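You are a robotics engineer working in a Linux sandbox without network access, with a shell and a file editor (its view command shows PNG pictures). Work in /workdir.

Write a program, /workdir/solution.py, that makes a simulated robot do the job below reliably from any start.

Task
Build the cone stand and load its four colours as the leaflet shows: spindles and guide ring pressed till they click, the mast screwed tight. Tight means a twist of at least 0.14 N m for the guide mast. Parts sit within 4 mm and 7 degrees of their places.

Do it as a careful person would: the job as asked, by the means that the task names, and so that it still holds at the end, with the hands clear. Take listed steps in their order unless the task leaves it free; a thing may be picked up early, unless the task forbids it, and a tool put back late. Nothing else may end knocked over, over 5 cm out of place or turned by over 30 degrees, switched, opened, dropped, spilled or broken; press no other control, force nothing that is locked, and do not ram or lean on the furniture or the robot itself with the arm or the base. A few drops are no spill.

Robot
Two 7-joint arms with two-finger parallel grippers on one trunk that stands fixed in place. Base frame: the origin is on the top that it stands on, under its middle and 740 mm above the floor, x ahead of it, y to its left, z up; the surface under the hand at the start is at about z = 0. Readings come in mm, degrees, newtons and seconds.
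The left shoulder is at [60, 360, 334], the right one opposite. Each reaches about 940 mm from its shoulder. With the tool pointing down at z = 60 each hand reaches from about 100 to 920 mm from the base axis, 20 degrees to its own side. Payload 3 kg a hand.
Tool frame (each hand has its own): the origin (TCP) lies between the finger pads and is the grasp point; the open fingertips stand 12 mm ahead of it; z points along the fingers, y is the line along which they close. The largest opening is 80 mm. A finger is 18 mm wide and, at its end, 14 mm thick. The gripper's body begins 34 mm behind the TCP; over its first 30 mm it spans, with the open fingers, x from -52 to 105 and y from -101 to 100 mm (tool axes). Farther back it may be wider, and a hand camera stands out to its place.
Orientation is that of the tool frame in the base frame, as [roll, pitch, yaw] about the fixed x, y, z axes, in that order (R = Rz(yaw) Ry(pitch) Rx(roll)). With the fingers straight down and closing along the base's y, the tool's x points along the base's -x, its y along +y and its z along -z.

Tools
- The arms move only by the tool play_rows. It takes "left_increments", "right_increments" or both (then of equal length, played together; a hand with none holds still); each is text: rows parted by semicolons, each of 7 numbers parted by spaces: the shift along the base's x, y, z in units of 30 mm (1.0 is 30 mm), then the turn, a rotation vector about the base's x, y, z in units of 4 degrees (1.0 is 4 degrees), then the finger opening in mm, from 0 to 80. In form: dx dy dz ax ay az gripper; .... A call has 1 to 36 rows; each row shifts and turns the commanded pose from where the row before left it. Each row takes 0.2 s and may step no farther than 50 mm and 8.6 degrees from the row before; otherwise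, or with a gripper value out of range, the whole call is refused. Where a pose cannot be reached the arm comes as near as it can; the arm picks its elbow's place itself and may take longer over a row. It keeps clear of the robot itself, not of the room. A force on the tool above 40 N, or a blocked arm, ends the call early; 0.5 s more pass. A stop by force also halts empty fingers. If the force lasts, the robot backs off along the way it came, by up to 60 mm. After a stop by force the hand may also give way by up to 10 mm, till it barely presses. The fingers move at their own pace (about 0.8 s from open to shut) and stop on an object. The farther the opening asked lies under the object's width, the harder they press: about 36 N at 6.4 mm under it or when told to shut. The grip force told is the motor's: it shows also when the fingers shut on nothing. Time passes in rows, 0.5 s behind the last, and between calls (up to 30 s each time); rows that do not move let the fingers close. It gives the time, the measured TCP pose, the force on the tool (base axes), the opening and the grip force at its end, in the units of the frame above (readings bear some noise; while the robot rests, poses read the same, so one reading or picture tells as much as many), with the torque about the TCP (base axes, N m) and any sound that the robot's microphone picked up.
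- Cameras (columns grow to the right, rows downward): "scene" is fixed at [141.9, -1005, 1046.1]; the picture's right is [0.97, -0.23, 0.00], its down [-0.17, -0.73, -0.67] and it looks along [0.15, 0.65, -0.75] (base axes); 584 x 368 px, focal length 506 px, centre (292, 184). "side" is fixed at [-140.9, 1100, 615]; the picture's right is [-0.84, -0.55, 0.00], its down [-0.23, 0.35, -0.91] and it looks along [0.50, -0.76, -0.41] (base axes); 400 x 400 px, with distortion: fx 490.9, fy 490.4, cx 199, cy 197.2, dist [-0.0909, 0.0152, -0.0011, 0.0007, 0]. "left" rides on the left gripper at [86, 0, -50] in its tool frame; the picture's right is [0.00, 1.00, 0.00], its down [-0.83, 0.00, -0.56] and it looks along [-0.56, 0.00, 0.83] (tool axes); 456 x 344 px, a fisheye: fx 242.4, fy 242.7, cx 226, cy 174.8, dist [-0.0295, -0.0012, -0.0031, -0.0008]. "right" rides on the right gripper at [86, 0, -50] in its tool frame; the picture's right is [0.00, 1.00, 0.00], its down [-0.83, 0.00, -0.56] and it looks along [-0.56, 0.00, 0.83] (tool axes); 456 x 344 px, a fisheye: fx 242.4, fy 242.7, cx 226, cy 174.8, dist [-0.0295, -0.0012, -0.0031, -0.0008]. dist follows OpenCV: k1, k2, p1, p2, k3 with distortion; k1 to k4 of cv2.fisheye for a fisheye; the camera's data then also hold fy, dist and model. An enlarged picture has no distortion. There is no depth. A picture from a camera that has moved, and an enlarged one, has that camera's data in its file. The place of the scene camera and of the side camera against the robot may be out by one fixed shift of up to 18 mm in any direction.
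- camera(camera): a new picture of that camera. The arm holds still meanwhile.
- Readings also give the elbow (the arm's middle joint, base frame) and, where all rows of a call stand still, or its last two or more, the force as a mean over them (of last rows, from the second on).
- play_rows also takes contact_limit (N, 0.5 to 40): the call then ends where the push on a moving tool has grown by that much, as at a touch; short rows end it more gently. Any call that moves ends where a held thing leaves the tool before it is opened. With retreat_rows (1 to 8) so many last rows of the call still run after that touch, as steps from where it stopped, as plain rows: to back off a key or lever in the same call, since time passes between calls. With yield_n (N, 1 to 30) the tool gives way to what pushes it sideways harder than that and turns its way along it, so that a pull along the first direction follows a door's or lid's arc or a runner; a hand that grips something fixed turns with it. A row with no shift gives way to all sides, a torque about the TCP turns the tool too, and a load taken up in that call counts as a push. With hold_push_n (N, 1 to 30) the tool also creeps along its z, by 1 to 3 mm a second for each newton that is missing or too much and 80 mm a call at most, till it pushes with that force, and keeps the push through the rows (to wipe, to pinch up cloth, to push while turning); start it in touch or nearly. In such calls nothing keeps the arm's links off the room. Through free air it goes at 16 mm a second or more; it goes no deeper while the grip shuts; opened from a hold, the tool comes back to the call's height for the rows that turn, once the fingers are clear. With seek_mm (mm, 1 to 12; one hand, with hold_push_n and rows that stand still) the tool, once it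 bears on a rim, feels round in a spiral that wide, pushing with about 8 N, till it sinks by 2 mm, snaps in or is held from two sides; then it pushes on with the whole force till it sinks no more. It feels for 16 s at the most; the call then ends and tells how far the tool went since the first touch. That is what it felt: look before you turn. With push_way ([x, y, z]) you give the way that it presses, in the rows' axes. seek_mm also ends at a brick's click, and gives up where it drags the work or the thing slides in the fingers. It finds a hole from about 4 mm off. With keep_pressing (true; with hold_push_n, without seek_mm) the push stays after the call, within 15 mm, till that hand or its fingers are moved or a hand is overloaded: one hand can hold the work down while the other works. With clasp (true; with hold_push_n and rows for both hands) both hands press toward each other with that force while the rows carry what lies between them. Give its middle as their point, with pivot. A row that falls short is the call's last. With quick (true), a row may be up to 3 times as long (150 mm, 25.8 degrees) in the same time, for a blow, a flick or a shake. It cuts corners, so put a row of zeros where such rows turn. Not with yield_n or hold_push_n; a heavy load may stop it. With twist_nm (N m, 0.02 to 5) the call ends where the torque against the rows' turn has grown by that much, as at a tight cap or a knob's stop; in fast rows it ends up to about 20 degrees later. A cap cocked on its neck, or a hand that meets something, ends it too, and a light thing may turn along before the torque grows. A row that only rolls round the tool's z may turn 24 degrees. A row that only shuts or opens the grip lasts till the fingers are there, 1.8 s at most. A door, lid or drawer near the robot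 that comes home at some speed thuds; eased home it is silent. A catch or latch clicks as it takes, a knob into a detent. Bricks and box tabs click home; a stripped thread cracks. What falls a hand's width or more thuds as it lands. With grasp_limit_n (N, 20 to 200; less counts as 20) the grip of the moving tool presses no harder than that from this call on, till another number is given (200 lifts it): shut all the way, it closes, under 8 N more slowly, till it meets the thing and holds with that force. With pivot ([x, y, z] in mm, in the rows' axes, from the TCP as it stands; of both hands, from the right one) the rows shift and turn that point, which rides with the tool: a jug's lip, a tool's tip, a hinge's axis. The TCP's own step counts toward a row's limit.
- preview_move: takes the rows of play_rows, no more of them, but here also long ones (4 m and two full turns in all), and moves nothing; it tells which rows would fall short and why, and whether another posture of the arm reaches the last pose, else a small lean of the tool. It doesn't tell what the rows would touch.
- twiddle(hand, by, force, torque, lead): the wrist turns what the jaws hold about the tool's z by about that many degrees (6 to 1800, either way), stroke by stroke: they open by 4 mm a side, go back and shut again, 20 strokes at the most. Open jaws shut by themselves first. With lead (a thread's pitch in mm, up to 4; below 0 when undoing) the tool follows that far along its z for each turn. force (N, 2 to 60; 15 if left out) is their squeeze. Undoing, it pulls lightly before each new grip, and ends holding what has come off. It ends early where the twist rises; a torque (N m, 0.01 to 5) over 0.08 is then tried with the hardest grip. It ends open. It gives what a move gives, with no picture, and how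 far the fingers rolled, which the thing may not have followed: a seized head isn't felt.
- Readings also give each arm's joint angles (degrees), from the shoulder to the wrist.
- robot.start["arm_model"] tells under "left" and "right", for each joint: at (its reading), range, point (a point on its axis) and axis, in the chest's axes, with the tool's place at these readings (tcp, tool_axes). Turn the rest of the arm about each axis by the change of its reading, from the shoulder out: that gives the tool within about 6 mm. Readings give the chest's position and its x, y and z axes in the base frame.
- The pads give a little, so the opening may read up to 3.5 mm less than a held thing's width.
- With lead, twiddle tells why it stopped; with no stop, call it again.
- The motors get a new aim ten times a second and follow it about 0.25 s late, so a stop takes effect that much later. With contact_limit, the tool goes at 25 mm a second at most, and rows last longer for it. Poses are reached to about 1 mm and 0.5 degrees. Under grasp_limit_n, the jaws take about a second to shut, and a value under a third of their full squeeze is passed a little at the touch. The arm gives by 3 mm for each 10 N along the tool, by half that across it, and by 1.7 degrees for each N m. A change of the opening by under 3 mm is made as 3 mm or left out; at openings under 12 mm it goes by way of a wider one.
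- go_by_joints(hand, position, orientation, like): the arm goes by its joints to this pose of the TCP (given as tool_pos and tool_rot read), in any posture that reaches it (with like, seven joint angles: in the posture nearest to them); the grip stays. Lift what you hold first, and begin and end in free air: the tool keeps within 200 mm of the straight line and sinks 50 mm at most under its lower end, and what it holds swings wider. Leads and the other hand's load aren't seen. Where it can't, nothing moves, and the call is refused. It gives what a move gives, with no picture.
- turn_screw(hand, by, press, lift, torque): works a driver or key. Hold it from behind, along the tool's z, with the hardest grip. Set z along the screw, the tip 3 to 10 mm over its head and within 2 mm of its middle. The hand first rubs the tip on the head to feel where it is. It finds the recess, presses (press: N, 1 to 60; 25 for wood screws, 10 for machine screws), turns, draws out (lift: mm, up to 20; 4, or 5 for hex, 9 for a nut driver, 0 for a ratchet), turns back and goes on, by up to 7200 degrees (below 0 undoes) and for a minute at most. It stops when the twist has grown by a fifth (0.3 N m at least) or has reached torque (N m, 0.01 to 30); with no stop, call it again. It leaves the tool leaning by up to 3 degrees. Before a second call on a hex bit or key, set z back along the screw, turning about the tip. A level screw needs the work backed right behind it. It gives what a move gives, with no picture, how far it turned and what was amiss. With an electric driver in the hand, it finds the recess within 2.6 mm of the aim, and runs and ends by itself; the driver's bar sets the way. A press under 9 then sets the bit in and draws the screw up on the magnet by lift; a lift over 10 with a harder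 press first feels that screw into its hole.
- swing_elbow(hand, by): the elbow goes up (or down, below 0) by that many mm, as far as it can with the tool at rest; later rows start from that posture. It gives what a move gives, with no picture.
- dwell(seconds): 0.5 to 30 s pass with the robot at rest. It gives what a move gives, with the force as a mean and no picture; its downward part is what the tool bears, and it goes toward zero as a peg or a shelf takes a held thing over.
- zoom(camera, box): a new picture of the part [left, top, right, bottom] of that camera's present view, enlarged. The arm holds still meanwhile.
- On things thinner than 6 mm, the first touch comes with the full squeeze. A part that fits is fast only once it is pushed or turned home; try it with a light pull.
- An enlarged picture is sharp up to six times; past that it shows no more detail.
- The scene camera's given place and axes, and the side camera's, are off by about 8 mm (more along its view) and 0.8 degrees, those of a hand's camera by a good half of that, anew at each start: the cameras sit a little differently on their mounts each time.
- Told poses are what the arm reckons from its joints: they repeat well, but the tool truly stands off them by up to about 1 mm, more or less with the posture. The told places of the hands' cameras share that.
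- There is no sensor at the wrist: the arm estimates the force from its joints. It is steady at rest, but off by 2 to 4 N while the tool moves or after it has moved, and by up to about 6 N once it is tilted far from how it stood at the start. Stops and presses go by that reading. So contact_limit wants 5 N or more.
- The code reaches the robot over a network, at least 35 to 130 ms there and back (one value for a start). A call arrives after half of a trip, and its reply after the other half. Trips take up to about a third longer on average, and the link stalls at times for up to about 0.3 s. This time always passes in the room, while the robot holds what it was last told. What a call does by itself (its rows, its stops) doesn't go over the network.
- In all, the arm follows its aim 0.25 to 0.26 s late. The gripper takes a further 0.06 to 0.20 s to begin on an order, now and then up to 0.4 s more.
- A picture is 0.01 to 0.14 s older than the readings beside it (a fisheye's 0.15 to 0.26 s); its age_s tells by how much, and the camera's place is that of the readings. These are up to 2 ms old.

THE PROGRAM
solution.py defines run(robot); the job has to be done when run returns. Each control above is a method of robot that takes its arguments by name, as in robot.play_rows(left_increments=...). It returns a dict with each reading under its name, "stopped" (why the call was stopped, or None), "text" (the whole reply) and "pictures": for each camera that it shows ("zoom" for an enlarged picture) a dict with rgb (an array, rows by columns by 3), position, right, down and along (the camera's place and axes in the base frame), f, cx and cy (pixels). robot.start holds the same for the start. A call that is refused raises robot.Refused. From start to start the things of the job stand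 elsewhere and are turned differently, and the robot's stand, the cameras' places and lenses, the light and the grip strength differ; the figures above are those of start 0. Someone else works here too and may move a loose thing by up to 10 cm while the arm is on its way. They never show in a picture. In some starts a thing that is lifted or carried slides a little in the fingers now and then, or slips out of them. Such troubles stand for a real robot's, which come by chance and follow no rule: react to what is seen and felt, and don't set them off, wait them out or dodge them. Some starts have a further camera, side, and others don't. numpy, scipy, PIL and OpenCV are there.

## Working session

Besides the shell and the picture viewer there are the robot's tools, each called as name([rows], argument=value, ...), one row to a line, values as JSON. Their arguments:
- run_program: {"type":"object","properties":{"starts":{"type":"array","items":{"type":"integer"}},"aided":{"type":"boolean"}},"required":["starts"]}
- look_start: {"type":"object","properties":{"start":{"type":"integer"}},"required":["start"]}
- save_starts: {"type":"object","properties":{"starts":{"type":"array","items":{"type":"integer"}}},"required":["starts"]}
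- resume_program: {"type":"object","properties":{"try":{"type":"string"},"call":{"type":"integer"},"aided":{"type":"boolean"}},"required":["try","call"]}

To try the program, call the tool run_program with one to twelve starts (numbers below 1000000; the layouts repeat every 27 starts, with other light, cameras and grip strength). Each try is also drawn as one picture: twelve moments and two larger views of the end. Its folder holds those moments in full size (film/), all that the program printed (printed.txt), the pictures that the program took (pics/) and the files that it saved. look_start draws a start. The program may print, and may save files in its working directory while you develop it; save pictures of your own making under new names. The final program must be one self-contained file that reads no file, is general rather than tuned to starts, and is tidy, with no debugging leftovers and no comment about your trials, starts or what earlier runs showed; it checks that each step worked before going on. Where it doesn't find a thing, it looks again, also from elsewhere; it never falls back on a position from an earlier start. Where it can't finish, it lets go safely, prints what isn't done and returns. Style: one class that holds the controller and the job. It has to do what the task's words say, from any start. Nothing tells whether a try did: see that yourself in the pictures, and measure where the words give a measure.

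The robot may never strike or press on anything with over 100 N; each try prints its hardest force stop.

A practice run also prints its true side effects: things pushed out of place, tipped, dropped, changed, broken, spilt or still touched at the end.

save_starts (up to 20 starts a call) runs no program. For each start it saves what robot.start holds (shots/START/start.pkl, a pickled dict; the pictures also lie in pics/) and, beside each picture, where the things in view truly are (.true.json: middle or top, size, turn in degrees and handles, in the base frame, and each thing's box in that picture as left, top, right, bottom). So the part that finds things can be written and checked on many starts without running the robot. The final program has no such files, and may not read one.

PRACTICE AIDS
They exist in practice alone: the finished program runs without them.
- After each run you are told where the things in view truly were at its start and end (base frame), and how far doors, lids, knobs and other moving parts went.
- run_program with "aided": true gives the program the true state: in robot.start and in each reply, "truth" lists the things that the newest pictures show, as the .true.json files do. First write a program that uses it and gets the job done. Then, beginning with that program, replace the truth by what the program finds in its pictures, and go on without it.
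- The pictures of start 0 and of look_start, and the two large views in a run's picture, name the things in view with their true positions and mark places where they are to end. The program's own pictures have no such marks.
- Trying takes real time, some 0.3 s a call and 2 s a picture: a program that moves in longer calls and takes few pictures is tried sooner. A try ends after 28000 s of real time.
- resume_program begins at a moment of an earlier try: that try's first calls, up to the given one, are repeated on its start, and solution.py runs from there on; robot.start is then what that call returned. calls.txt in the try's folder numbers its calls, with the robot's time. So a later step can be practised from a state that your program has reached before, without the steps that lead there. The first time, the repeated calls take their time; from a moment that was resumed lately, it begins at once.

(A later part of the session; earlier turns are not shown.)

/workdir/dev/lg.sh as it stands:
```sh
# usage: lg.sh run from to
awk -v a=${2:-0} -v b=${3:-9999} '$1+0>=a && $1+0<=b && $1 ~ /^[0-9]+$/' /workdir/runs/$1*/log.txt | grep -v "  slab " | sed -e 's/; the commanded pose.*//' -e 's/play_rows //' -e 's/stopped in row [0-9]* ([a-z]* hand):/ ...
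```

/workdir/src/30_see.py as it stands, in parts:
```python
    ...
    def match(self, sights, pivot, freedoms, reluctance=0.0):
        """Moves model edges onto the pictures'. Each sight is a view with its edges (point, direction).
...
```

run_program(starts=[100,101,102,103,104,105,106,107,108,109,110,111])

```text
start 100: the program ran to its end; ended at 1022 s after 531 calls; force stops 0; side effects: none; picture: runs/030_start100/film.png
truly, at the start (base frame, mm): cone stand base middle [310.0, 14.0, 8.0], turned -108.0 degrees; felt pad middle [216.0, 291.0, 5.0], turned -58.0 degrees; red embroidery cone middle [392.0, -189.0, 50.0], turned -90.0 degrees; felt pad middle [292.0, 410.0, 5.0], turned -81.0 degrees; yellow embroidery cone middle [180.0, -212.0, 50.0], turned -105.0 degrees; felt pad middle [346.0, 281.0, 5.0], turned -110.0 degrees; green embroidery cone middle [285.0, -280.0, 50.0], turned -71.0 degrees; felt pad middle [380.0, 401.0, 5.0], turned -82.0 degrees; blue embroidery cone middle [282.0, -177.0, 50.0], turned -100.0 degrees; cone spindle middle [249.0, 182.0, 52.0], turned -87.0 degrees; cone spindle middle [298.0, 185.0, 52.0], turned -87.0 degrees; cone spindle middle [348.0, 188.0, 52.0], turned -87.0 degrees; cone spindle middle [398.0, 191.0, 52.0], turned -87.0 degrees; guide mast middle [448.0, 193.0, 95.0], turned -87.0 degrees; guide ring middle [393.0, -446.0, 13.0], turned -72.0 degrees; cone stand leaflet middle [608.0, -88.0, 133.0], turned -96.0 degrees
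truly, at the end (base frame, mm): cone stand base middle [310.0, 14.0, 8.0], turned -108.0 degrees; felt pad middle [342.0, -49.0, 20.0], turned -46.0 degrees; red embroidery cone middle [374.0, 45.0, 74.0], turned -47.0 degrees; felt pad middle [278.0, 77.0, 20.0], turned -23.0 degrees; yellow embroidery cone middle [342.0, -48.0, 74.0], turned -108.0 degrees; felt pad middle [247.0, -18.0, 20.0], turned -157.0 degrees; green embroidery cone middle [278.0, 76.0, 74.0], turned -14.0 degrees; felt pad middle [373.0, 46.0, 20.0], turned -131.0 degrees; blue embroidery cone middle [246.0, -18.0, 74.0], turned -132.0 degrees; cone spindle middle [247.0, -18.0, 47.0], turned 13.0 degrees; cone spindle middle [278.0, 77.0, 47.0], turned 27.0 degrees; cone spindle middle [342.0, -49.0, 47.0], turned -167.0 degrees; cone spindle middle [373.0, 46.0, 47.0], turned -63.0 degrees; guide mast middle [310.0, 14.0, 90.0], turned -76.0 degrees; guide ring middle [310.0, 14.0, 178.0], turned -19.0 degrees; yarn cake middle [740.0, -370.0, 550.0], turned -95.0 degrees
Trying again: the felt pad slipped out of the left hand
The cone stand is built and loaded.

start 101: the program ran to its end; ended at 1016 s after 522 calls; force stops 0; side effects: none; picture: runs/030_start101/film.png
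truly, at the start (base frame, mm): cone stand base middle [310.0, -8.0, 8.0], turned -78.0 degrees; felt pad middle [214.0, 303.0, 5.0], turned -70.0 degrees; red embroidery cone middle [373.0, -174.0, 50.0], turned -107.0 degrees; felt pad middle [310.0, 370.0, 5.0], turned -78.0 degrees; yellow embroidery cone middle [219.0, -279.0, 50.0], turned -63.0 degrees; felt pad middle [389.0, 301.0, 5.0], turned -88.0 degrees; green embroidery cone middle [315.0, -262.0, 50.0], turned -77.0 degrees; felt pad middle [411.0, 403.0, 5.0], turned -95.0 degrees; blue embroidery cone middle [282.0, -168.0, 50.0], turned -80.0 degrees; cone spindle middle [189.0, 211.0, 52.0], turned -93.0 degrees; cone spindle middle [239.0, 208.0, 52.0], turned -93.0 degrees; cone spindle middle [289.0, 205.0, 52.0], turned -93.0 degrees; cone spindle middle [339.0, 202.0, 52.0], turned -93.0 degrees; guide mast middle [389.0, 199.0, 95.0], turned -93.0 degrees; guide ring middle [450.0, -410.0, 13.0], turned -66.0 degrees; yarn cake middle [740.0, -165.0, 550.0], turned -89.0 degrees
truly, at the end (base frame, mm): cone stand base middle [310.0, -8.0, 8.0], turned -78.0 degrees; felt pad middle [348.0, 51.0, 20.0], turned -42.0 degrees; red embroidery cone middle [348.0, 51.0, 74.0], turned -124.0 degrees; felt pad middle [251.0, 31.0, 20.0], turned 116.0 degrees; yellow embroidery cone middle [367.0, -47.0, 74.0], turned -20.0 degrees; felt pad middle [369.0, -46.0, 20.0], turned -167.0 degrees; green embroidery cone middle [250.0, 31.0, 74.0], turned 10.0 degrees; felt pad middle [271.0, -66.0, 20.0], turned -173.0 degrees; blue embroidery cone middle [270.0, -68.0, 74.0], turned -98.0 degrees; cone spindle middle [271.0, -67.0, 47.0], turned -169.0 degrees; cone spindle middle [251.0, 31.0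, 47.0], turned 147.0 degrees; cone spindle middle [369.0, -47.0, 47.0], turned -94.0 degrees; cone spindle middle [349.0, 51.0, 47.0], turned -123.0 degrees; guide mast middle [310.0, -8.0, 90.0], turned -94.0 degrees; guide ring middle [310.0, -8.0, 178.0], turned -31.0 degrees; yarn cake middle [740.0, -370.0, 550.0], turned -95.0 degrees
The cone stand is built and loaded.

start 102: the program ran to its end; ended at 1012 s after 502 calls; force stops 0; side effects: none; picture: runs/030_start102/film.png
truly, at the start (base frame, mm): cone stand base middle [330.0, 6.0, 8.0], turned -117.0 degrees; felt pad middle [162.0, 214.0, 5.0], turned -110.0 degrees; red embroidery cone middle [399.0, -193.0, 50.0], turned -96.0 degrees; felt pad middle [305.0, 323.0, 5.0], turned -57.0 degrees; yellow embroidery cone middle [170.0, -228.0, 50.0], turned -95.0 degrees; felt pad middle [469.0, 298.0, 5.0], turned -103.0 degrees; green embroidery cone middle [489.0, -283.0, 50.0], turned -118.0 degrees; felt pad middle [344.0, 417.0, 5.0], turned -103.0 degrees; blue embroidery cone middle [256.0, -190.0, 50.0], turned -93.0 degrees; cone spindle middle [264.0, 189.0, 52.0], turned -85.0 degrees; cone spindle middle [314.0, 193.0, 52.0], turned -85.0 degrees; cone spindle middle [363.0, 198.0, 52.0], turned -85.0 degrees; cone spindle middle [413.0, 202.0, 52.0], turned -85.0 degrees; guide mast middle [463.0, 207.0, 95.0], turned -85.0 degrees; guide ring middle [347.0, -441.0, 13.0], turned -127.0 degrees; cone stand leaflet middle [660.0, 13.0, 133.0], turned -92.0 degrees
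truly, at the end (base frame, mm): cone stand base middle [330.0, 6.0, 8.0], turned -117.0 degrees; felt pad middle [307.0, 73.0, 20.0], turned -2.0 degrees; red embroidery cone middle [397.0, 27.0, 74.0], turned -63.0 degrees; felt pad middle [352.0, -62.0, 20.0], turned -152.0 degrees; yellow embroidery cone middle [352.0, -61.0, 74.0], turned -108.0 degrees; felt pad middle [397.0, 29.0, 20.0], turned -10.0 degrees; green embroidery cone middle [308.0, 73.0, 74.0], turned -100.0 degrees; felt pad middle [263.0, -17.0, 20.0], turned 125.0 degrees; blue embroidery cone middle [263.0, -17.0, 74.0], turned -45.0 degrees; cone spindle middle [262.0, -16.0, 47.0], turned 5.0 degrees; cone spindle middle [307.0, 73.0, 47.0], turned 19.0 degrees; cone spindle middle [352.0, -61.0, 47.0], turned -175.0 degrees; cone spindle middle [397.0, 28.0, 47.0], turned -72.0 degrees; guide mast middle [330.0, 6.0, 90.0], turned -86.0 degrees; guide ring middle [330.0, 6.0, 178.0], turned -116.0 degrees; yarn cake middle [740.0, -165.0, 550.0], turned -89.0 degrees
The cone stand is built and loaded.

start 103: the program ran to its end; ended at 1356 s after 702 calls; force stops 0; side effects: none; picture: runs/030_start103/film.png
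truly, at the start (base frame, mm): cone stand base middle [292.0, -1.0, 8.0], turned -99.0 degrees; felt pad middle [232.0, 293.0, 5.0], turned -106.0 degrees; red embroidery cone middle [386.0, -174.0, 50.0], turned -69.0 degrees; felt pad middle [279.0, 426.0, 5.0], turned -85.0 degrees; yellow embroidery cone middle [264.0, -252.0, 50.0], turned -68.0 degrees; felt pad middle [449.0, 290.0, 5.0], turned -97.0 degrees; green embroidery cone middle [348.0, -284.0, 50.0], turned -85.0 degrees; felt pad middle [422.0, 430.0, 5.0], turned -102.0 degrees; blue embroidery cone middle [213.0, -165.0, 50.0], turned -100.0 degrees; cone spindle middle [191.0, 183.0, 52.0], turned -89.0 degrees; cone spindle middle [241.0, 185.0, 52.0], turned -89.0 degrees; cone spindle middle [291.0, 186.0, 52.0], turned -89.0 degrees; cone spindle middle [341.0, 187.0, 52.0], turned -89.0 degrees; guide mast middle [391.0, 188.0, 95.0], turned -89.0 degrees; guide ring middle [356.0, -446.0, 13.0], turned -102.0 degrees; cone stand leaflet middle [580.0, -78.0, 133.0], turned -79.0 degrees
truly, at the end (base frame, mm): cone stand base middle [292.0, -1.0, 8.0], turned -99.0 degrees; felt pad middle [334.0, -58.0, 20.0], turned 127.0 degrees; red embroidery cone middle [347.0, 41.0, 74.0], turned -107.0 degrees; felt pad middle [348.0, 40.0, 20.0], turned -114.0 degrees; yellow embroidery cone middle [332.0, -58.0, 74.0], turned -91.0 degrees; felt pad middle [249.0, 56.0, 20.0], turned -180.0 degrees; green embroidery cone middle [249.0, 57.0, 74.0], turned 147.0 degrees; felt pad middle [235.0, -43.0, 20.0], turned 174.0 degrees; blue embroidery cone middle [233.0, -44.0, 74.0], turned -124.0 degrees; cone spindle middle [235.0, -43.0, 47.0], turned 10.0 degrees; cone spindle middle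 [250.0, 56.0, 47.0], turned 36.0 degrees; cone spindle middle [334.0, -58.0, 47.0], turned -83.0 degrees; cone spindle middle [348.0, 41.0, 47.0], turned -54.0 degrees; guide mast middle [292.0, -1.0, 90.0], turned -97.0 degrees; guide ring middle [292.0, -1.0, 178.0], turned -8.0 degrees; yarn cake middle [740.0, -370.0, 550.0], turned -95.0 degrees
Trying again: the spindle is not on its seat
Trying again: the felt pad slipped out of the left hand
The cone stand is built and loaded.

start 104: the program ran to its end; ended at 983 s after 511 calls; force stops 0; side effects: none; picture: runs/030_start104/film.png
truly, at the start (base frame, mm): cone stand base middle [316.0, 19.0, 8.0], turned -93.0 degrees; felt pad middle [196.0, 305.0, 5.0], turned -107.0 degrees; red embroidery cone middle [401.0, -144.0, 50.0], turned -97.0 degrees; felt pad middle [311.0, 421.0, 5.0], turned -91.0 degrees; yellow embroidery cone middle [204.0, -139.0, 50.0], turned -97.0 degrees; felt pad middle [383.0, 302.0, 5.0], turned -81.0 degrees; green embroidery cone middle [358.0, -252.0, 50.0], turned -105.0 degrees; felt pad middle [499.0, 328.0, 5.0], turned -63.0 degrees; blue embroidery cone middle [288.0, -146.0, 50.0], turned -113.0 degrees; cone spindle middle [254.0, 221.0, 52.0], turned -93.0 degrees; cone spindle middle [304.0, 219.0, 52.0], turned -93.0 degrees; cone spindle middle [354.0, 216.0, 52.0], turned -93.0 degrees; cone spindle middle [404.0, 214.0, 52.0], turned -93.0 degrees; guide mast middle [454.0, 212.0, 95.0], turned -93.0 degrees; guide ring middle [226.0, -397.0, 13.0], turned -95.0 degrees; cone stand leaflet middle [571.0, -95.0, 133.0], turned -94.0 degrees
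truly, at the end (base frame, mm): cone stand base middle [316.0, 18.0, 8.0], turned -93.0 degrees; felt pad middle [369.0, 65.0, 20.0], turned -96.0 degrees; red embroidery cone middle [369.0, 65.0, 74.0], turned -41.0 degrees; felt pad middle [362.0, -35.0, 20.0], turned 162.0 degrees; yellow embroidery cone middle [363.0, -35.0, 74.0], turned -131.0 degrees; felt pad middle [264.0, -29.0, 20.0], turned -100.0 degrees; green embroidery cone middle [268.0, 70.0, 74.0], turned -49.0 degrees; felt pad middle [269.0, 72.0, 20.0], turned 67.0 degrees; blue embroidery cone middle [264.0, -30.0, 74.0], turned -145.0 degrees; cone spindle middle [264.0, -29.0, 47.0], turned -152.0 degrees; cone spindle middle [269.0, 71.0, 47.0], turned 42.0 degrees; cone spindle middle [363.0, -34.0, 47.0], turned -77.0 degrees; cone spindle middle [369.0, 66.0, 47.0], turned -48.0 degrees; guide mast middle [316.0, 18.0, 90.0], turned -92.0 degrees; guide ring middle [316.0, 18.0, 178.0], turned -2.0 degrees; yarn cake middle [740.0, -370.0, 550.0], turned -95.0 degrees
Trying again: the felt pad slipped out of the left hand
The cone stand is built and loaded.

start 105: the program ran to its end; ended at 1018 s after 514 calls; force stops 0; side effects: none; picture: runs/030_start105/film.png
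truly, at the start (base frame, mm): cone stand base middle [302.0, 32.0, 8.0], turned -94.0 degrees; felt pad middle [206.0, 312.0, 5.0], turned -90.0 degrees; red embroidery cone middle [412.0, -187.0, 50.0], turned -117.0 degrees; felt pad middle [253.0, 412.0, 5.0], turned -110.0 degrees; yellow embroidery cone middle [201.0, -171.0, 50.0], turned -103.0 degrees; felt pad middle [396.0, 299.0, 5.0], turned -106.0 degrees; green embroidery cone middle [310.0, -239.0, 50.0], turned -90.0 degrees; felt pad middle [492.0, 293.0, 5.0], turned -96.0 degrees; blue embroidery cone middle [283.0, -146.0, 50.0], turned -94.0 degrees; cone spindle middle [205.0, 186.0, 52.0], turned -84.0 degrees; cone spindle middle [255.0, 191.0, 52.0], turned -84.0 degrees; cone spindle middle [305.0, 196.0, 52.0], turned -84.0 degrees; cone spindle middle [354.0, 202.0, 52.0], turned -84.0 degrees; guide mast middle [404.0, 207.0, 95.0], turned -84.0 degrees; guide ring middle [270.0, -371.0, 13.0], turned -88.0 degrees; cone stand leaflet middle [663.0, 69.0, 133.0], turned -90.0 degrees
truly, at the end (base frame, mm): cone stand base middle [302.0, 32.0, 8.0], turned -94.0 degrees; felt pad middle [356.0, 78.0, 20.0], turned -79.0 degrees; red embroidery cone middle [355.0, 78.0, 74.0], turned -91.0 degrees; felt pad middle [348.0, -21.0, 20.0], turned 141.0 degrees; yellow embroidery cone middle [348.0, -21.0, 74.0], turned -76.0 degrees; felt pad middle [256.0, 85.0, 20.0], turned -168.0 degrees; green embroidery cone middle [256.0, 85.0, 74.0], turned -33.0 degrees; felt pad middle [248.0, -14.0, 20.0], turned -173.0 degrees; blue embroidery cone middle [248.0, -14.0, 74.0], turned -128.0 degrees; cone spindle middle [248.0, -14.0, 47.0], turned -125.0 degrees; cone spindle middle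 [256.0, 86.0, 47.0], turned 41.0 degrees; cone spindle middle [348.0, -21.0, 47.0], turned -94.0 degrees; cone spindle middle [355.0, 78.0, 47.0], turned -50.0 degrees; guide mast middle [302.0, 32.0, 90.0], turned -108.0 degrees; guide ring middle [302.0, 32.0, 178.0], turned -49.0 degrees; hooped cloth middle [685.0, -492.0, 5.0], turned -89.0 degrees
The cone stand is built and loaded.

start 106: the program ran to its end; ended at 915 s after 473 calls; force stops 0; side effects: cones spindle0 on the floor; picture: runs/030_start106/film.png
truly, at the start (base frame, mm): cone stand base middle [373.0, 38.0, 8.0], turned -92.0 degrees; felt pad middle [201.0, 305.0, 5.0], turned -112.0 degrees; red embroidery cone middle [447.0, -123.0, 50.0], turned -107.0 degrees; felt pad middle [300.0, 380.0, 5.0], turned -118.0 degrees; yellow embroidery cone middle [312.0, -267.0, 50.0], turned -79.0 degrees; felt pad middle [517.0, 279.0, 5.0], turned -62.0 degrees; green embroidery cone middle [412.0, -255.0, 50.0], turned -127.0 degrees; felt pad middle [478.0, 393.0, 5.0], turned -80.0 degrees; blue embroidery cone middle [269.0, -177.0, 50.0], turned -64.0 degrees; cone spindle middle [225.0, 207.0, 52.0], turned -87.0 degrees; cone spindle middle [274.0, 210.0, 52.0], turned -87.0 degrees; cone spindle middle [324.0, 212.0, 52.0], turned -87.0 degrees; cone spindle middle [374.0, 215.0, 52.0], turned -87.0 degrees; guide mast middle [424.0, 217.0, 95.0], turned -87.0 degrees; guide ring middle [325.0, -418.0, 13.0], turned -86.0 degrees; cone stand leaflet middle [644.0, -54.0, 133.0], turned -77.0 degrees
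truly, at the end (base frame, mm): cone stand base middle [373.0, 38.0, 8.0], turned -92.0 degrees; felt pad middle [201.0, 305.0, 5.0], turned -112.0 degrees; red embroidery cone middle [447.0, -123.0, 50.0], turned -107.0 degrees; felt pad middle [300.0, 380.0, 5.0], turned -118.0 degrees; yellow embroidery cone middle [312.0, -267.0, 50.0], turned -79.0 degrees; felt pad middle [517.0, 279.0, 5.0], turned -62.0 degrees; green embroidery cone middle [412.0, -255.0, 50.0], turned -127.0 degrees; felt pad middle [478.0, 393.0, 5.0], turned -80.0 degrees; blue embroidery cone middle [269.0, -177.0, 50.0], turned -64.0 degrees; cone spindle middle [-64.0, 270.0, -732.0], turned -81.0 degrees; cone spindle middle [324.0, 89.0, 47.0], turned 44.0 degrees; cone spindle middle [421.0, -14.0, 47.0], turned -92.0 degrees; cone spindle middle [424.0, 86.0, 47.0], turned -47.0 degrees; guide mast middle [373.0, 38.0, 90.0], turned -89.0 degrees; guide ring middle [325.0, -418.0, 13.0], turned -86.0 degrees; yarn cake middle [740.0, -370.0, 550.0], turned -95.0 degrees
Trying again: the spindle slipped out of the left hand
Stopping: the spindle was not found
Not done: spindle, felt pad, felt pad, felt pad, felt pad, red cone, yellow cone, green cone, blue cone, guide ring

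start 107: the program ran to its end; ended at 1035 s after 531 calls; force stops 0; side effects: none; picture: runs/030_start107/film.png
truly, at the start (base frame, mm): cone stand base middle [325.0, 11.0, 8.0], turned -99.0 degrees; felt pad middle [184.0, 297.0, 5.0], turned -113.0 degrees; red embroidery cone middle [375.0, -154.0, 50.0], turned -83.0 degrees; felt pad middle [275.0, 299.0, 5.0], turned -108.0 degrees; yellow embroidery cone middle [164.0, -170.0, 50.0], turned -60.0 degrees; felt pad middle [395.0, 300.0, 5.0], turned -106.0 degrees; green embroidery cone middle [417.0, -249.0, 50.0], turned -123.0 degrees; felt pad middle [282.0, 422.0, 5.0], turned -92.0 degrees; blue embroidery cone middle [277.0, -174.0, 50.0], turned -84.0 degrees; cone spindle middle [296.0, 203.0, 52.0], turned -92.0 degrees; cone spindle middle [346.0, 201.0, 52.0], turned -92.0 degrees; cone spindle middle [396.0, 199.0, 52.0], turned -92.0 degrees; cone spindle middle [446.0, 198.0, 52.0], turned -92.0 degrees; guide mast middle [496.0, 196.0, 95.0], turned -92.0 degrees; guide ring middle [407.0, -446.0, 13.0], turned -96.0 degrees; cone stand leaflet middle [664.0, -98.0, 133.0], turned -97.0 degrees
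truly, at the end (base frame, mm): cone stand base middle [325.0, 11.0, 8.0], turned -99.0 degrees; felt pad middle [284.0, 69.0, 20.0], turned -17.0 degrees; red embroidery cone middle [383.0, 51.0, 74.0], turned -54.0 degrees; felt pad middle [366.0, -47.0, 20.0], turned -174.0 degrees; yellow embroidery cone middle [366.0, -46.0, 74.0], turned -100.0 degrees; felt pad middle [269.0, -31.0, 20.0], turned 110.0 degrees; green embroidery cone middle [284.0, 67.0, 74.0], turned -72.0 degrees; felt pad middle [383.0, 52.0, 20.0], turned -114.0 degrees; blue embroidery cone middle [267.0, -30.0, 74.0], turned -107.0 degrees; cone spindle middle [268.0, -31.0, 47.0], turned 6.0 degrees; cone spindle middle [284.0, 68.0, 47.0], turned 36.0 degrees; cone spindle middle [367.0, -46.0, 48.0], turned -99.0 degrees; cone spindle middle [382.0, 52.0, 47.0], turned -54.0 degrees; guide mast middle [325.0, 11.0, 90.0], turned -83.0 degrees; guide ring middle [325.0, 11.0, 178.0], turned -8.0 degrees; cone stand leaflet middle [664.0, -98.0, 133.0], turned -97.0 degrees
Trying again: the red cone slipped out of the right hand
The cone stand is built and loaded.

start 108: the program ran to its end; ended at 1109 s after 573 calls; force stops 0; side effects: none; picture: runs/030_start108/film.png
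truly, at the start (base frame, mm): cone stand base middle [363.0, 11.0, 8.0], turned -85.0 degrees; felt pad middle [164.0, 253.0, 5.0], turned -68.0 degrees; red embroidery cone middle [445.0, -142.0, 50.0], turned -72.0 degrees; felt pad middle [298.0, 392.0, 5.0], turned -55.0 degrees; yellow embroidery cone middle [241.0, -270.0, 50.0], turned -78.0 degrees; felt pad middle [371.0, 291.0, 5.0], turned -83.0 degrees; green embroidery cone middle [464.0, -266.0, 50.0], turned -76.0 degrees; felt pad middle [487.0, 374.0, 5.0], turned -116.0 degrees; blue embroidery cone middle [330.0, -158.0, 50.0], turned -102.0 degrees; cone spindle middle [259.0, 206.0, 52.0], turned -98.0 degrees; cone spindle middle [309.0, 199.0, 52.0], turned -98.0 degrees; cone spindle middle [358.0, 192.0, 52.0], turned -98.0 degrees; cone spindle middle [408.0, 185.0, 52.0], turned -98.0 degrees; guide mast middle [457.0, 178.0, 95.0], turned -98.0 degrees; guide ring middle [271.0, -436.0, 13.0], turned -107.0 degrees; cone stand leaflet middle [636.0, -90.0, 133.0], turned -96.0 degrees
truly, at the end (base frame, mm): cone stand base middle [363.0, 11.0, 8.0], turned -85.0 degrees; felt pad middle [409.0, 65.0, 20.0], turned -10.0 degrees; red embroidery cone middle [407.0, 66.0, 74.0], turned -111.0 degrees; felt pad middle [318.0, -43.0, 20.0], turned -139.0 degrees; yellow embroidery cone middle [418.0, -34.0, 74.0], turned -87.0 degrees; felt pad middle [418.0, -35.0, 20.0], turned -16.0 degrees; green embroidery cone middle [309.0, 56.0, 74.0], turned -25.0 degrees; felt pad middle [308.0, 56.0, 20.0], turned 179.0 degrees; blue embroidery cone middle [318.0, -43.0, 74.0], turned -126.0 degrees; cone spindle middle [318.0, -44.0, 47.0], turned -143.0 degrees; cone spindle middle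 [308.0, 56.0, 47.0], turned 50.0 degrees; cone spindle middle [417.0, -34.0, 47.0], turned -81.0 degrees; cone spindle middle [408.0, 65.0, 47.0], turned -130.0 degrees; guide mast middle [363.0, 11.0, 90.0], turned 160.0 degrees; guide ring middle [363.0, 11.0, 178.0], turned -39.0 degrees; cone stand leaflet middle [636.0, -90.0, 133.0], turned -96.0 degrees
Trying again: the felt pad slipped out of the left hand
Trying again: the yellow cone slipped out of the left hand
The cone stand is built and loaded.

start 109: the program ran to its end; ended at 1025 s after 528 calls; force stops 0; side effects: none; picture: runs/030_start109/film.png
truly, at the start (base frame, mm): cone stand base middle [326.0, 19.0, 8.0], turned -71.0 degrees; felt pad middle [298.0, 281.0, 5.0], turned -91.0 degrees; red embroidery cone middle [412.0, -184.0, 50.0], turned -106.0 degrees; felt pad middle [278.0, 356.0, 5.0], turned -92.0 degrees; yellow embroidery cone middle [190.0, -255.0, 50.0], turned -71.0 degrees; felt pad middle [413.0, 297.0, 5.0], turned -56.0 degrees; green embroidery cone middle [401.0, -272.0, 50.0], turned -78.0 degrees; felt pad middle [380.0, 422.0, 5.0], turned -76.0 degrees; blue embroidery cone middle [285.0, -209.0, 50.0], turned -93.0 degrees; cone spindle middle [222.0, 191.0, 52.0], turned -91.0 degrees; cone spindle middle [272.0, 191.0, 52.0], turned -91.0 degrees; cone spindle middle [322.0, 190.0, 52.0], turned -91.0 degrees; cone spindle middle [372.0, 189.0, 52.0], turned -91.0 degrees; guide mast middle [422.0, 189.0, 95.0], turned -91.0 degrees; guide ring middle [273.0, -391.0, 13.0], turned -92.0 degrees; cone stand leaflet middle [592.0, -13.0, 133.0], turned -99.0 degrees
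truly, at the end (base frame, mm): cone stand base middle [326.0, 19.0, 8.0], turned -71.0 degrees; felt pad middle [389.0, -12.0, 20.0], turned -56.0 degrees; red embroidery cone middle [357.0, 83.0, 74.0], turned -151.0 degrees; felt pad middle [262.0, 51.0, 20.0], turned 136.0 degrees; yellow embroidery cone middle [390.0, -12.0, 74.0], turned -37.0 degrees; felt pad middle [357.0, 83.0, 20.0], turned -22.0 degrees; green embroidery cone middle [263.0, 50.0, 74.0], turned 1.0 degrees; felt pad middle [294.0, -44.0, 20.0], turned -163.0 degrees; blue embroidery cone middle [296.0, -45.0, 74.0], turned -89.0 degrees; cone spindle middle [295.0, -44.0, 47.0], turned -116.0 degrees; cone spindle middle [262.0, 50.0, 47.0], turned -25.0 degrees; cone spindle middle [389.0, -12.0, 47.0], turned 154.0 degrees; cone spindle middle [357.0, 83.0, 47.0], turned -26.0 degrees; guide mast middle [326.0, 19.0, 90.0], turned -129.0 degrees; guide ring middle [326.0, 19.0, 178.0], turned -26.0 degrees; yarn cake middle [740.0, -370.0, 550.0], turned -95.0 degrees
The cone stand is built and loaded.

start 110: the program ran to its end; ended at 1006 s after 528 calls; force stops 0; side effects: none; picture: runs/030_start110/film.png
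truly, at the start (base frame, mm): cone stand base middle [361.0, -3.0, 8.0], turned -77.0 degrees; felt pad middle [211.0, 314.0, 5.0], turned -69.0 degrees; red embroidery cone middle [363.0, -190.0, 50.0], turned -84.0 degrees; felt pad middle [309.0, 319.0, 5.0], turned -121.0 degrees; yellow embroidery cone middle [263.0, -277.0, 50.0], turned -111.0 degrees; felt pad middle [440.0, 302.0, 5.0], turned -80.0 degrees; green embroidery cone middle [467.0, -232.0, 50.0], turned -77.0 degrees; felt pad middle [401.0, 415.0, 5.0], turned -54.0 degrees; blue embroidery cone middle [232.0, -176.0, 50.0], turned -65.0 degrees; cone spindle middle [239.0, 192.0, 52.0], turned -87.0 degrees; cone spindle middle [289.0, 195.0, 52.0], turned -87.0 degrees; cone spindle middle [339.0, 197.0, 52.0], turned -87.0 degrees; cone spindle middle [389.0, 200.0, 52.0], turned -87.0 degrees; guide mast middle [439.0, 202.0, 95.0], turned -87.0 degrees; guide ring middle [446.0, -416.0, 13.0], turned -115.0 degrees; cone stand leaflet middle [631.0, -27.0, 133.0], turned -85.0 degrees
truly, at the end (base frame, mm): cone stand base middle [361.0, -3.0, 8.0], turned -77.0 degrees; felt pad middle [399.0, 57.0, 20.0], turned -26.0 degrees; red embroidery cone middle [398.0, 55.0, 74.0], turned -101.0 degrees; felt pad middle [420.0, -41.0, 20.0], turned 177.0 degrees; yellow embroidery cone middle [420.0, -41.0, 74.0], turned -113.0 degrees; felt pad middle [302.0, 34.0, 20.0], turned -156.0 degrees; green embroidery cone middle [302.0, 35.0, 74.0], turned -19.0 degrees; felt pad middle [323.0, -63.0, 20.0], turned -148.0 degrees; blue embroidery cone middle [322.0, -62.0, 74.0], turned -67.0 degrees; cone spindle middle [323.0, -63.0, 47.0], turned -122.0 degrees; cone spindle middle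 [301.0, 35.0, 47.0], turned -31.0 degrees; cone spindle middle [421.0, -41.0, 47.0], turned 148.0 degrees; cone spindle middle [399.0, 57.0, 47.0], turned -32.0 degrees; guide mast middle [361.0, -3.0, 90.0], turned -92.0 degrees; guide ring middle [361.0, -3.0, 178.0], turned -32.0 degrees; yarn cake middle [740.0, -370.0, 550.0], turned -95.0 degrees
Trying again: the felt pad slipped out of the right hand
The cone stand is built and loaded.

start 111: the program ran to its end; ended at 920 s after 483 calls; force stops 0; side effects: none; picture: runs/030_start111/film.png
truly, at the start (base frame, mm): cone stand base middle [359.0, -6.0, 8.0], turned -86.0 degrees; felt pad middle [248.0, 296.0, 5.0], turned -82.0 degrees; red embroidery cone middle [405.0, -171.0, 50.0], turned -69.0 degrees; felt pad middle [319.0, 415.0, 5.0], turned -93.0 degrees; yellow embroidery cone middle [205.0, -291.0, 50.0], turned -57.0 degrees; felt pad middle [515.0, 256.0, 5.0], turned -54.0 degrees; green embroidery cone middle [396.0, -278.0, 50.0], turned -98.0 degrees; felt pad middle [423.0, 424.0, 5.0], turned -71.0 degrees; blue embroidery cone middle [279.0, -185.0, 50.0], turned -52.0 degrees; cone spindle middle [229.0, 183.0, 52.0], turned -82.0 degrees; cone spindle middle [279.0, 190.0, 52.0], turned -82.0 degrees; cone spindle middle [328.0, 197.0, 52.0], turned -82.0 degrees; cone spindle middle [378.0, 204.0, 52.0], turned -82.0 degrees; guide mast middle [427.0, 211.0, 95.0], turned -82.0 degrees; guide ring middle [369.0, -410.0, 13.0], turned -91.0 degrees; cone stand leaflet middle [638.0, -43.0, 133.0], turned -98.0 degrees
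truly, at the end (base frame, mm): cone stand base middle [359.0, -6.0, 8.0], turned -86.0 degrees; felt pad middle [405.0, 47.0, 20.0], turned -64.0 degrees; red embroidery cone middle [406.0, 48.0, 74.0], turned -96.0 degrees; felt pad middle [305.0, 41.0, 20.0], turned 78.0 degrees; yellow embroidery cone middle [412.0, -54.0, 74.0], turned -23.0 degrees; felt pad middle [412.0, -53.0, 20.0], turned -127.0 degrees; green embroidery cone middle [306.0, 39.0, 74.0], turned -34.0 degrees; felt pad middle [312.0, -59.0, 20.0], turned -172.0 degrees; blue embroidery cone middle [312.0, -61.0, 74.0], turned -62.0 degrees; cone spindle middle [312.0, -59.0, 47.0], turned -116.0 degrees; cone spindle middle [306.0, 41.0, 47.0], turned 48.0 degrees; cone spindle middle [412.0, -52.0, 47.0], turned -86.0 degrees; cone spindle middle [406.0, 47.0, 47.0], turned -41.0 degrees; guide mast middle [359.0, -6.0, 90.0], turned -108.0 degrees; guide ring middle [359.0, -6.0, 178.0], turned -86.0 degrees; yarn cake middle [740.0, 379.0, 550.0], turned -93.0 degrees
The cone stand is built and loaded.
```

```bash
cd /workdir && W=220 sh dev/lg.sh 030_start106 150 260 | head -50; grep -n "" runs/030_start106/all.txt | awk -F: '$1>=200 && $1<=222' | cut -d: -f2- | cut -c1-170; echo; grep -n -B14 -A14 "not on its seat" runs/030_start103/log.txt | grep -v "  slab " | cut -d- -f2- | cut -c1-200
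```

```text
151 hold spindle [10.3 -0.8 58.4] -13.2 0.83 w 13.1 42.0
151 to plate [ 50. -50.] 0.0 [313.1 -13.2]
156 refound False [('g', array([ 411.1, -254.8, 0. ])), ('b', array([ 267.6, -176.9, 0. ]))]
157 hold spindle [10.3 -0.6 58.6] -12.5 0.83 w 13.1 42.2
158 pin hole [-1.9 -0.5 0. ] tip 0.70 [11.7 -0.4 58.3]
162 set down [421.1 -13.2 7.3]
163 ! right t=387 [422. -14.4 65. ] F [-8.6, -5.2, 19.9] T [-0.19, -0.15, -0.04] w 13.1 42.2 heard: snap
163 pressed [421.5 -13.1 5.6]
165 off pose right [-0.6 -0.4 -7. -0. 0.1] [-1.6, 1.8, 1.3] [ 48.6 12.8 -6.5 136.3 25.1 33.9 -112. ]
168 seat fit [-1.2 -0.9 0.6] 0.80 
168 GRIP spindle [275.3 210.3 10. ] right 228 12 56 c7 t=393
175 refound False [('f', array([298.6, 378.9, 0. ]))]
176 close [275.3 211. 10. ] 0.74 
180 picked 13.1 41.7
183 hold spindle [-11.6 0.1 58.4] 11.9 0.84 w 13.1 42.0
183 to plate [-50. 50.] 0.0 [-1.4 11.9]
188 refound False [('r', array([ 445.5, -122.8, 0. ]))]
189 hold spindle [-11.7 -0.9 59.2] 11.3 0.89 w 13.1 41.4
190 pin hole [-0.1 -0.2 0. ] tip 0.90 [-10.9 -0.8 59.4]
196 set down [323.7 89.8 6.5]
197 ! right t=434 [321.8 89.1 64.3] F [-8.5, -2.9, 20.7] T [-0.32, -0.44, -0.04] w 13.1 42.5 heard: snap
197 pressed [323.3 90. 4. ]
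199 off pose right [ 1.8 -0.8 -8.1 0. -0.5] [-3.7, 0.4, -2.3] [ 54.1 14.1 5.7 136.3 -26.2 26.2 -96.1]
202 seat fit [-0.8 -0.2 -1. ] 0.88 
202 GRIP spindle [225. 208.6 10. ] left 138 32 56 c6 t=439
216 close [224.1 207.5 10. ] 0.74 
220 picked 13.1 41.7
223 hold spindle [-29.7 -0.1 52. ] 31.6 0.68 w 13.1 41.8
223 to plate [-50. -50.] 0.0 [88.3 31.6]
226 ! left t=493 [305.1 62. 196.4] F [-1.4, 0.9, 1.1] T [-0.03, -0.04, -0.14] w 0.0 32.5 heard: thud | the held thing left the tool
227 TROUBLE lose the spindle slipped out of the left hand fit 0.68
228 ! left t=496 [304.9 62. 216.9] F [-0.3, 0.2, 0.0] T [0.11, 0.02, -0.2] w 0.0 32.6 heard: thud, thud
200 play_rows right t=438.0 [321.2  89.3 134.8] F[-2.7, -0.6, 0.0] w36.1 g0.0 {}
201 dwell right t=439.2 [321.2  89.2 134.8] F[-2.6, -0.5, -0.1] w36.1 g0.1 {'seconds': 0.7}
202 zoom right t=439.2 [321.2  89.2 134.8] F[-2.6, -0.5, -0.1] w36.1 g0.1 {'camera': 'right', 'box': [140, 103, 305, 267]}
203 play_rows right t=443.6 [321.   89.1 164.7] F[-2.9, 0.9, 0.8] w36.1 g0.1 {'contact_limit': 15}
204 play_rows right t=445.3 [320.6  89.3 299.9] F[-2.8, 2.1, -0.3] w36.1 g0.0 {}
205 play_rows right t=451.5 [ 519.4 -360.   371.2] F[-1.1, 2.1, 1.1] w36.1 g0.1 {}
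206 play_rows right t=455.4 [ 178.3 -804.   370.7] F[-1.2, -1.4, 2.6] w36.1 g0.0 {}
207 go_by_joints right t=457.7 [ 177.8 -803.6  385.7] F[-2.6, 0.1, 2.8] w36.1 g0.0 {'position': [178.3, -804.0, 385.7], 'orientation': [-179.99999999999997, -0.1000074635
208 go_by_joints right t=462.4 [ 202.8 -889.7  278.1] F[-0.6, 3.0, 1.4] w36.1 g0.0 {'position': [202.945888909698, -889.9401258936177, 278.4503197343471], 'orientation': 
209 go_by_joints left t=466.1 [179.5 804.1 370.2] F[0.3, -0.1, 1.4] w80.0 g0.0 {'position': [179.05676074715956, 804.2258800929715, 370.0], 'orientation': [179.9999999999
210 play_rows left t=471.8 [225.7 208.2 299.3] F[1.3, 0.3, 0.7] w35.9 g0.2 {}
211 go_by_joints left t=473.7 [225.6 208.4 314. ] F[0.2, -1.3, 0.1] w35.9 g0.1 {'position': [225.7, 208.2, 314.3], 'orientation': [180.0, -21.9, 137.3]}
212 play_rows left t=475.4 [226.8 207.1 164.3] F[-0.8, 0.9, 0.4] w35.9 g0.1 {}
213 play_rows left t=476.3 [226.4 207.2 133.5] F[-0.7, -0.2, 1.8] w35.9 g0.0 {}
214 dwell right t=477.6 [ 202.7 -889.7  278.1] F[-1.1, 1.9, 0.7] w36.1 g0.1 {'seconds': 0.7}
215 camera right t=477.6 [ 202.7 -889.7  278.1] F[-1.1, 1.9, 0.7] w36.1 g0.1 {'camera': 'left'}
216 zoom right t=477.6 [ 202.7 -889.7  278.1] F[-1.1, 1.9, 0.7] w36.1 g0.1 {'camera': 'left', 'box': [154, 158, 294, 297]}
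217 play_rows left t=479.0 [226.3 205.7 128.9] F[0.1, -0.9, 1.6] w35.9 g0.1 {}
218 play_rows left t=481.9 [225.7 205.8  69.1] F[0.1, 0.2, 1.9] w35.9 g0.0 {'contact_limit': 12}
219 play_rows left t=483.2 [225.6 205.9  69.1] F[0.1, 0.3, 1.9] w13.1 g41.9 {}
220 dwell right t=484.5 [ 202.7 -889.6  278.1] F[-0.9, 1.9, 0.7] w36.1 g0.0 {'seconds': 0.7}
221 play_rows left t=486.2 [225.8 206.1 124.2] F[1.3, -1.1, -1.8] w13.1 g41.9 {}
222 dwell right t=487.5 [ 202.7 -889.6  278.1] F[-1.1, 1.8, 0.6] w36.1 g0.1 {'seconds': 0.7}

223   hold spindle [-31.3   0.8  51.2] 32.3 0.68  w 13.1 40.2
223   to plate [-50. -50.] 0.0 [81.1 32.3]
230   refound False [('r', array([ 385.7, -175.4,    0. ])), ('y', array([ 262.7, -252.6,    0. ])), ('b', array([ 212.5, -165.6,    0. ]))]
231   hold spindle [-32.3   1.7  53. ] 31.1 0.69  w 13.1 39.7
232   pin hole [ 0.4 -0.4  0. ] tip 0.55 [-33.3   1.8  52.4]
235   ! play_rows left t=494 [234.2 -42.2  74.7] F [1.6, 1.3, 1.0] T [-0.29, 0.17, 0.09] w 13.1 40.2 stopped in row 7 (left hand): the force on the tool changed by as much as was asked; the commanded 
239   ! play_rows left t=499 [236.7 -42.9  74.8] F [0.0, -0.4, 1.0] T [-0.08, 0.04, 0.06] w 13.1 40.1 stopped in row 7 (left hand): the force on the tool changed by as much as was asked; the commanded
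242   ! play_rows left t=503 [235.6 -41.5  74.7] F [0.4, -0.7, 1.6] T [-0.12, -0.06, -0.02] w 13.1 40.3 stopped in row 7 (left hand): the force on the tool changed by as much as was asked; the command
245   ! play_rows left t=506 [234.5 -41.   74.5] F [0.2, 0.7, 1.0] T [-0.18, 0.12, -0.04] w 13.1 40.0 stopped in row 7 (left hand): the force on the tool changed by as much as was asked; the commanded
246   ! play_rows left t=507 [234.6 -41.1  74.5] F [-0.1, 0.6, 0.7] T [-0.13, -0.03, -0.1] w 13.1 40.2 stopped in row 3 (left hand): the force on the tool changed by as much as was asked; the commande
246   set down [235.8 -42.9  12.5]
249   pressed [235.6 -45.4  12.3]
251   off pose left [ -0.2   2.8 -10.    0.   -0.1] [-0.2, -0.6, 1.1] [ 62.8  16.5   9.  128.9 -18.1  64.3 -15. ]
89:254 TROUBLE check_seat the spindle is not on its seat fit 0.24
272   FOUND spindle [234.  -58.5  34.9] [-0.14, -0.91, -0.38] None 0.64 
272 GRIP spindle [234.  -58.5  34.9] [-0.14, -0.91, -0.38] right 232 12 24 c86 t=543
284   refound False [('g', array([ 347.2, -284.7,    0. ]))]
285   close [233.1 -58.2  34.9] 0.78 
289   picked 13.0 39.7
292   hold spindle [-20.7  -0.4  -6.5] 125.2 0.83  w 13.0 40.2
292   to table [ 561.  -611.4] 91.3 [480.   33.9]
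298   refound False [('g', array([ 355.8, -447.2,    0. ]))]
299   hold spindle [-22.6  -0.5  -6.3] 122.8 0.89  w 12.9 40.1
301   set down [ 561.3 -611.9   10. ]
303 GRIP spindle [ 561.3 -611.9    8.7] [-0.5, 0.87, -0.03] right 120 32 66 c11 t=617
312   close [ 558.4 -613.8    8.7] 0.81 
316   picked 12.8 40.3
```

```bash
cd /workdir && cat > dev/t31.py <<'EOF'
import re,glob,sys,numpy as np
for r in sorted(glob.glob('runs/029_*')+glob.glob('runs/030_*')):
    log=open(r+'/log.txt').read().split('\n'); calls={}
    for l in open(r+'/all.txt'):
        m=re.match(r'(\d+) (\w+) (\w+) t=([\d.]+) \[(.*?)\]',l)
        calls[int(m[1])]=(m[2],m[3],float(m[4]),np.array(m[5].split(),float))
    out=[];cur=None
    for l in log:
        m=re.match(r'\s*(\d+) GRIP (spindle|guide mast) .*?(left|right) (-?\d+) (-?\d+) ',l)
        if m: cur=[m[2][0],m[3],int(m[5]),None]
        if 'GRIP' in l and not m: cur=None
        if cur and 'picked' in l: cur[3]=int(l.split()[0])
        if cur and cur[3] and ('set down' in l or 'TROUBLE lose' in l):
            n=int(l.split()[0]); zs=[calls[k][3][2] for k in range(cur[3],n+1) if calls[k][0]=='play_rows' and calls[k][1]==cur[1]]
            out.append('%s%s%d:z%d n%d%s'%(cur[0],cur[1][0].upper(),cur[2],max(zs),n-cur[3],'!' if 'TROUBLE' in l else '')); cur=None
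    print(r[5:],' '.join(out))
EOF
python dev/t31.py; grep -h "TROUBLE lose" -B1 runs/029_*/log.txt runs/030_*/log.txt | grep -v "^--" | cut -c1-110
```

```text
029_start55 gR0:z218 n12 sR12:z124 n12 sR12:z196 n14 sR12:z125 n13 sL32:z195 n16
029_start56 gR0:z218 n12 sR12:z125 n14 sR12:z197 n15 sR12:z125 n13 sL32:z195 n17
029_start57 gR0:z215 n14 sR12:z136 n14 sR-12:z195 n14 sR22:z125 n12 sL32:z197 n16
029_start58 gR0:z216 n12 sR12:z137 n15 sR-12:z256 n14 sR12:z124 n12 sL42:z202 n33!
029_start59 gR0:z217 n14 sR12:z124 n12 sR-12:z196 n17 sR12:z124 n14 sR0:z196 n15
029_start60 gR0:z216 n14 sR12:z123 n12 sR-12:z195 n14 sR12:z136 n15 sL32:z197 n16
029_start61 gR0:z218 n14 sR12:z125 n12 sR-12:z198 n15! sL32:z206 n141 sR12:z123 n12 sR22:z196 n16
029_start63 gR0:z219 n13 sR12:z135 n16 sR-12:z196 n15 sR12:z124 n12 sL22:z196 n16
029_start80 gR0:z213 n12 sR12:z124 n12 sR-12:z194 n15 sR12:z125 n12 sR22:z198 n16
029_start81 gR0:z216 n13 sR12:z122 n12 sR-12:z196 n16 sR12:z135 n21 sL32:z195 n17
030_start100 gR0:z213 n12 sR12:z126 n13 sL12:z196 n16 sR12:z137 n14 sR12:z197 n15
030_start101 gR0:z217 n14 sR12:z123 n13 sR-12:z197 n15 sL32:z194 n16 sL42:z197 n18
030_start102 gR0:z218 n13 sR12:z135 n16 sL12:z196 n14 sR12:z136 n14 sR12:z137 n16
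030_start103 gR0:z218 n13 sR12:z136 n15 sR-12:z196 n16 sR12:z137 n14 sL32:z196 n26 sR12:z186 n12 sR32:z136 n12 sR42:z317 n30 sL22:z286 n16
030_start104 gR0:z216 n13 sR12:z125 n13 sR-12:z195 n14 sR12:z125 n12 sL32:z195 n16
030_start105 gR0:z217 n13 sR12:z136 n14 sR-12:z194 n14 sR12:z136 n14 sL32:z195 n18
030_start106 gR0:z217 n13 sR12:z136 n14 sR-12:z196 n14 sR12:z136 n16 sL32:z196 n7!
030_start107 gR0:z216 n12 sR12:z123 n12 sR-12:z196 n14 sR12:z125 n12 sR22:z196 n17
030_start108 gR0:z215 n14 sR12:z124 n12 sR-12:z206 n15 sR22:z124 n12 sL32:z197 n16
030_start109 gR0:z216 n12 sR12:z124 n12 sR12:z195 n14 sR12:z124 n12 sL32:z195 n17
030_start110 gR0:z219 n12 sR12:z123 n14 sR12:z196 n14 sR12:z123 n13 sL32:z196 n17
030_start111 gR0:z218 n14 sR12:z137 n14 sR-12:z195 n15 sR22:z124 n12 sL32:z195 n16
378   ! play_rows left t=778 [ 404.9 -169.4  223.7] F [-0.8, 1.7, -3.5] T [-0.19, -0.05, -0.02] w 0.0 20.9 hea
379 TROUBLE lose the red cone slipped out of the left hand fit 0.75
243   ! play_rows left t=509 [302.8 -24.6 125.8] F [-1.1, -0.6, 2.0] T [-0.02, -0.04, 0.0] w 0.0 27.8 stopped 
244 TROUBLE lose the spindle slipped out of the left hand fit 0.77
167 TROUBLE set_down the spindle touched down early fit 0.77
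170 TROUBLE lose the spindle slipped out of the right hand fit 0.77
356   picked 52.2 0.0
359 TROUBLE lose the felt pad slipped out of the left hand fit 0.16
321   slab plate [363.5  12.2   5. ]
322 TROUBLE lose the felt pad slipped out of the left hand fit 0.36
263   picked 52.3 0.1
266 TROUBLE lose the felt pad slipped out of the left hand fit 0.18
523   picked 46.8 15.4
526 TROUBLE lose the felt pad slipped out of the left hand fit 0.65
303   picked 52.7 0.1
306 TROUBLE lose the felt pad slipped out of the left hand fit 0.17
226   ! play_rows left t=493 [305.1  62.  196.4] F [-1.4, 0.9, 1.1] T [-0.03, -0.04, -0.14] w 0.0 32.5 heard: 
227 TROUBLE lose the spindle slipped out of the left hand fit 0.68
371   ! play_rows right t=758 [ 374.8 -153.   122.4] F [-0.8, 0.2, -2.3] T [-0.12, 0.03, -0.02] w 12.0 0.1 sto
372 TROUBLE lose the red cone slipped out of the right hand fit 0.76
322   ! play_rows left t=681 [471.6 274.3 186.7] F [0.6, 2.9, -0.5] T [-0.35, -0.04, 0.17] w 52.1 0.0 heard: t
324 TROUBLE lose the felt pad slipped out of the left hand fit 0.23
452   ! play_rows left t=908 [ 224.  -132.5  226. ] F [0.1, -1.5, 1.1] T [0.03, -0.21, 0.14] w 31.4 0.1 heard:
453 TROUBLE lose the yellow cone slipped out of the left hand fit 0.71
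314   picked 52.4 0.0
317 TROUBLE lose the felt pad slipped out of the right hand fit 0.22
```

```bash
cd /workdir && grep -H -E "DROP|FOUND|GAVE UP|was not found" runs/0*/log.txt | grep -E "spindle|mast" | sed -e 's#runs/##' -e 's#/log.txt##' -e 's/true-est.*//' -e 's/  */ /g' | cut -c1-120 | head -90
```

```text
021_start9:149 TROUBLE search the spindle was not found
021_start9:162 TROUBLE search the spindle was not found
021_start9:175 TROUBLE search the spindle was not found
021_start9:<run_path>.ConeStand.Trouble: the spindle was not found
022_start11: 93 DROP guide mast [394.9 99.6 139. ]
022_start11:116 FOUND guide mast [400.9 124.8 48.9] [-0.06, 0.97, -0.24] None 0.53 
022_start11:276 GAVE UP guide mast too many attempts at one step
022_start12:153 DROP spindle [349.4 -2.4 139.8]
022_start12:171 FOUND spindle [351.5 -10.5 24.4] [0.23, -0.97, -0.04] None 0.59 
022_start12:302 DROP spindle [263.3 88.1 139.9]
022_start12:335 FOUND spindle [263.2 88. 14.9] [0.0, 0.0, 1.0] None 0.41 
022_start12:382 DROP spindle [248.2 -26.9 139.7]
022_start12:624 TROUBLE search the spindle was not found fit 0.34
022_start12:624 GAVE UP spindle the spindle was not found
022_start13: 90 DROP guide mast [413.5 86.5 138. ]
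022_start13:114 FOUND guide mast [409.8 100.6 33.7] [-0.12, 0.99, -0.06] None 0.56 
022_start13:401 GAVE UP guide mast too many attempts at one step
022_start3:218 DROP spindle [311.6 -56. 139. ]
022_start3:271 FOUND spindle [310.9 -58.1 5. ] [0.0, 0.0, 1.0] plate 0.48 
022_start4: 90 DROP guide mast [372.2 17.4 137.4]
022_start4:107 FOUND guide mast [350.5 23.3 34.9] [-0.02, -0.99, -0.14] None 0.64 
022_start4:140 GAVE UP guide mast too many attempts at one step
022_start9: 96 DROP guide mast [358.9 -19.3 138.7]
022_start9:113 FOUND guide mast [358.2 -20.2 4. ] [0.0, 0.0, 1.0] plate 0.37 
022_start9:152 DROP spindle [417.5 48. 139.3]
022_start9:171 FOUND spindle [433.6 42.1 29.3] [0.89, -0.33, -0.31] None 0.67 
022_start9:279 DROP spindle [412. 37.5 139.3]
022_start9:298 FOUND spindle [237.2 111.6 10.2] [0.57, 0.82, -0.03] None 0.78 
026_start9:107 FOUND guide mast [398.2 39.7 28.3] [-0.43, -0.9, -0.05] None 0.56 
027_start51:182 FOUND spindle [350.3 -22.2 22.4] [0.27, 0.96, -0.02] None 0.66 
029_start58:289 FOUND spindle [303.3 -23.3 5. ] [0.0, 0.0, 1.0] plate 0.54 
029_start61:202 FOUND spindle [321.6 -67.1 20.2] [0.11, 0.08, 0.99] None 0.40 
030_start103:272 FOUND spindle [234. -58.5 34.9] [-0.14, -0.91, -0.38] None 0.64 
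030_start106:470 TROUBLE search the spindle was not found fit 0.36
```

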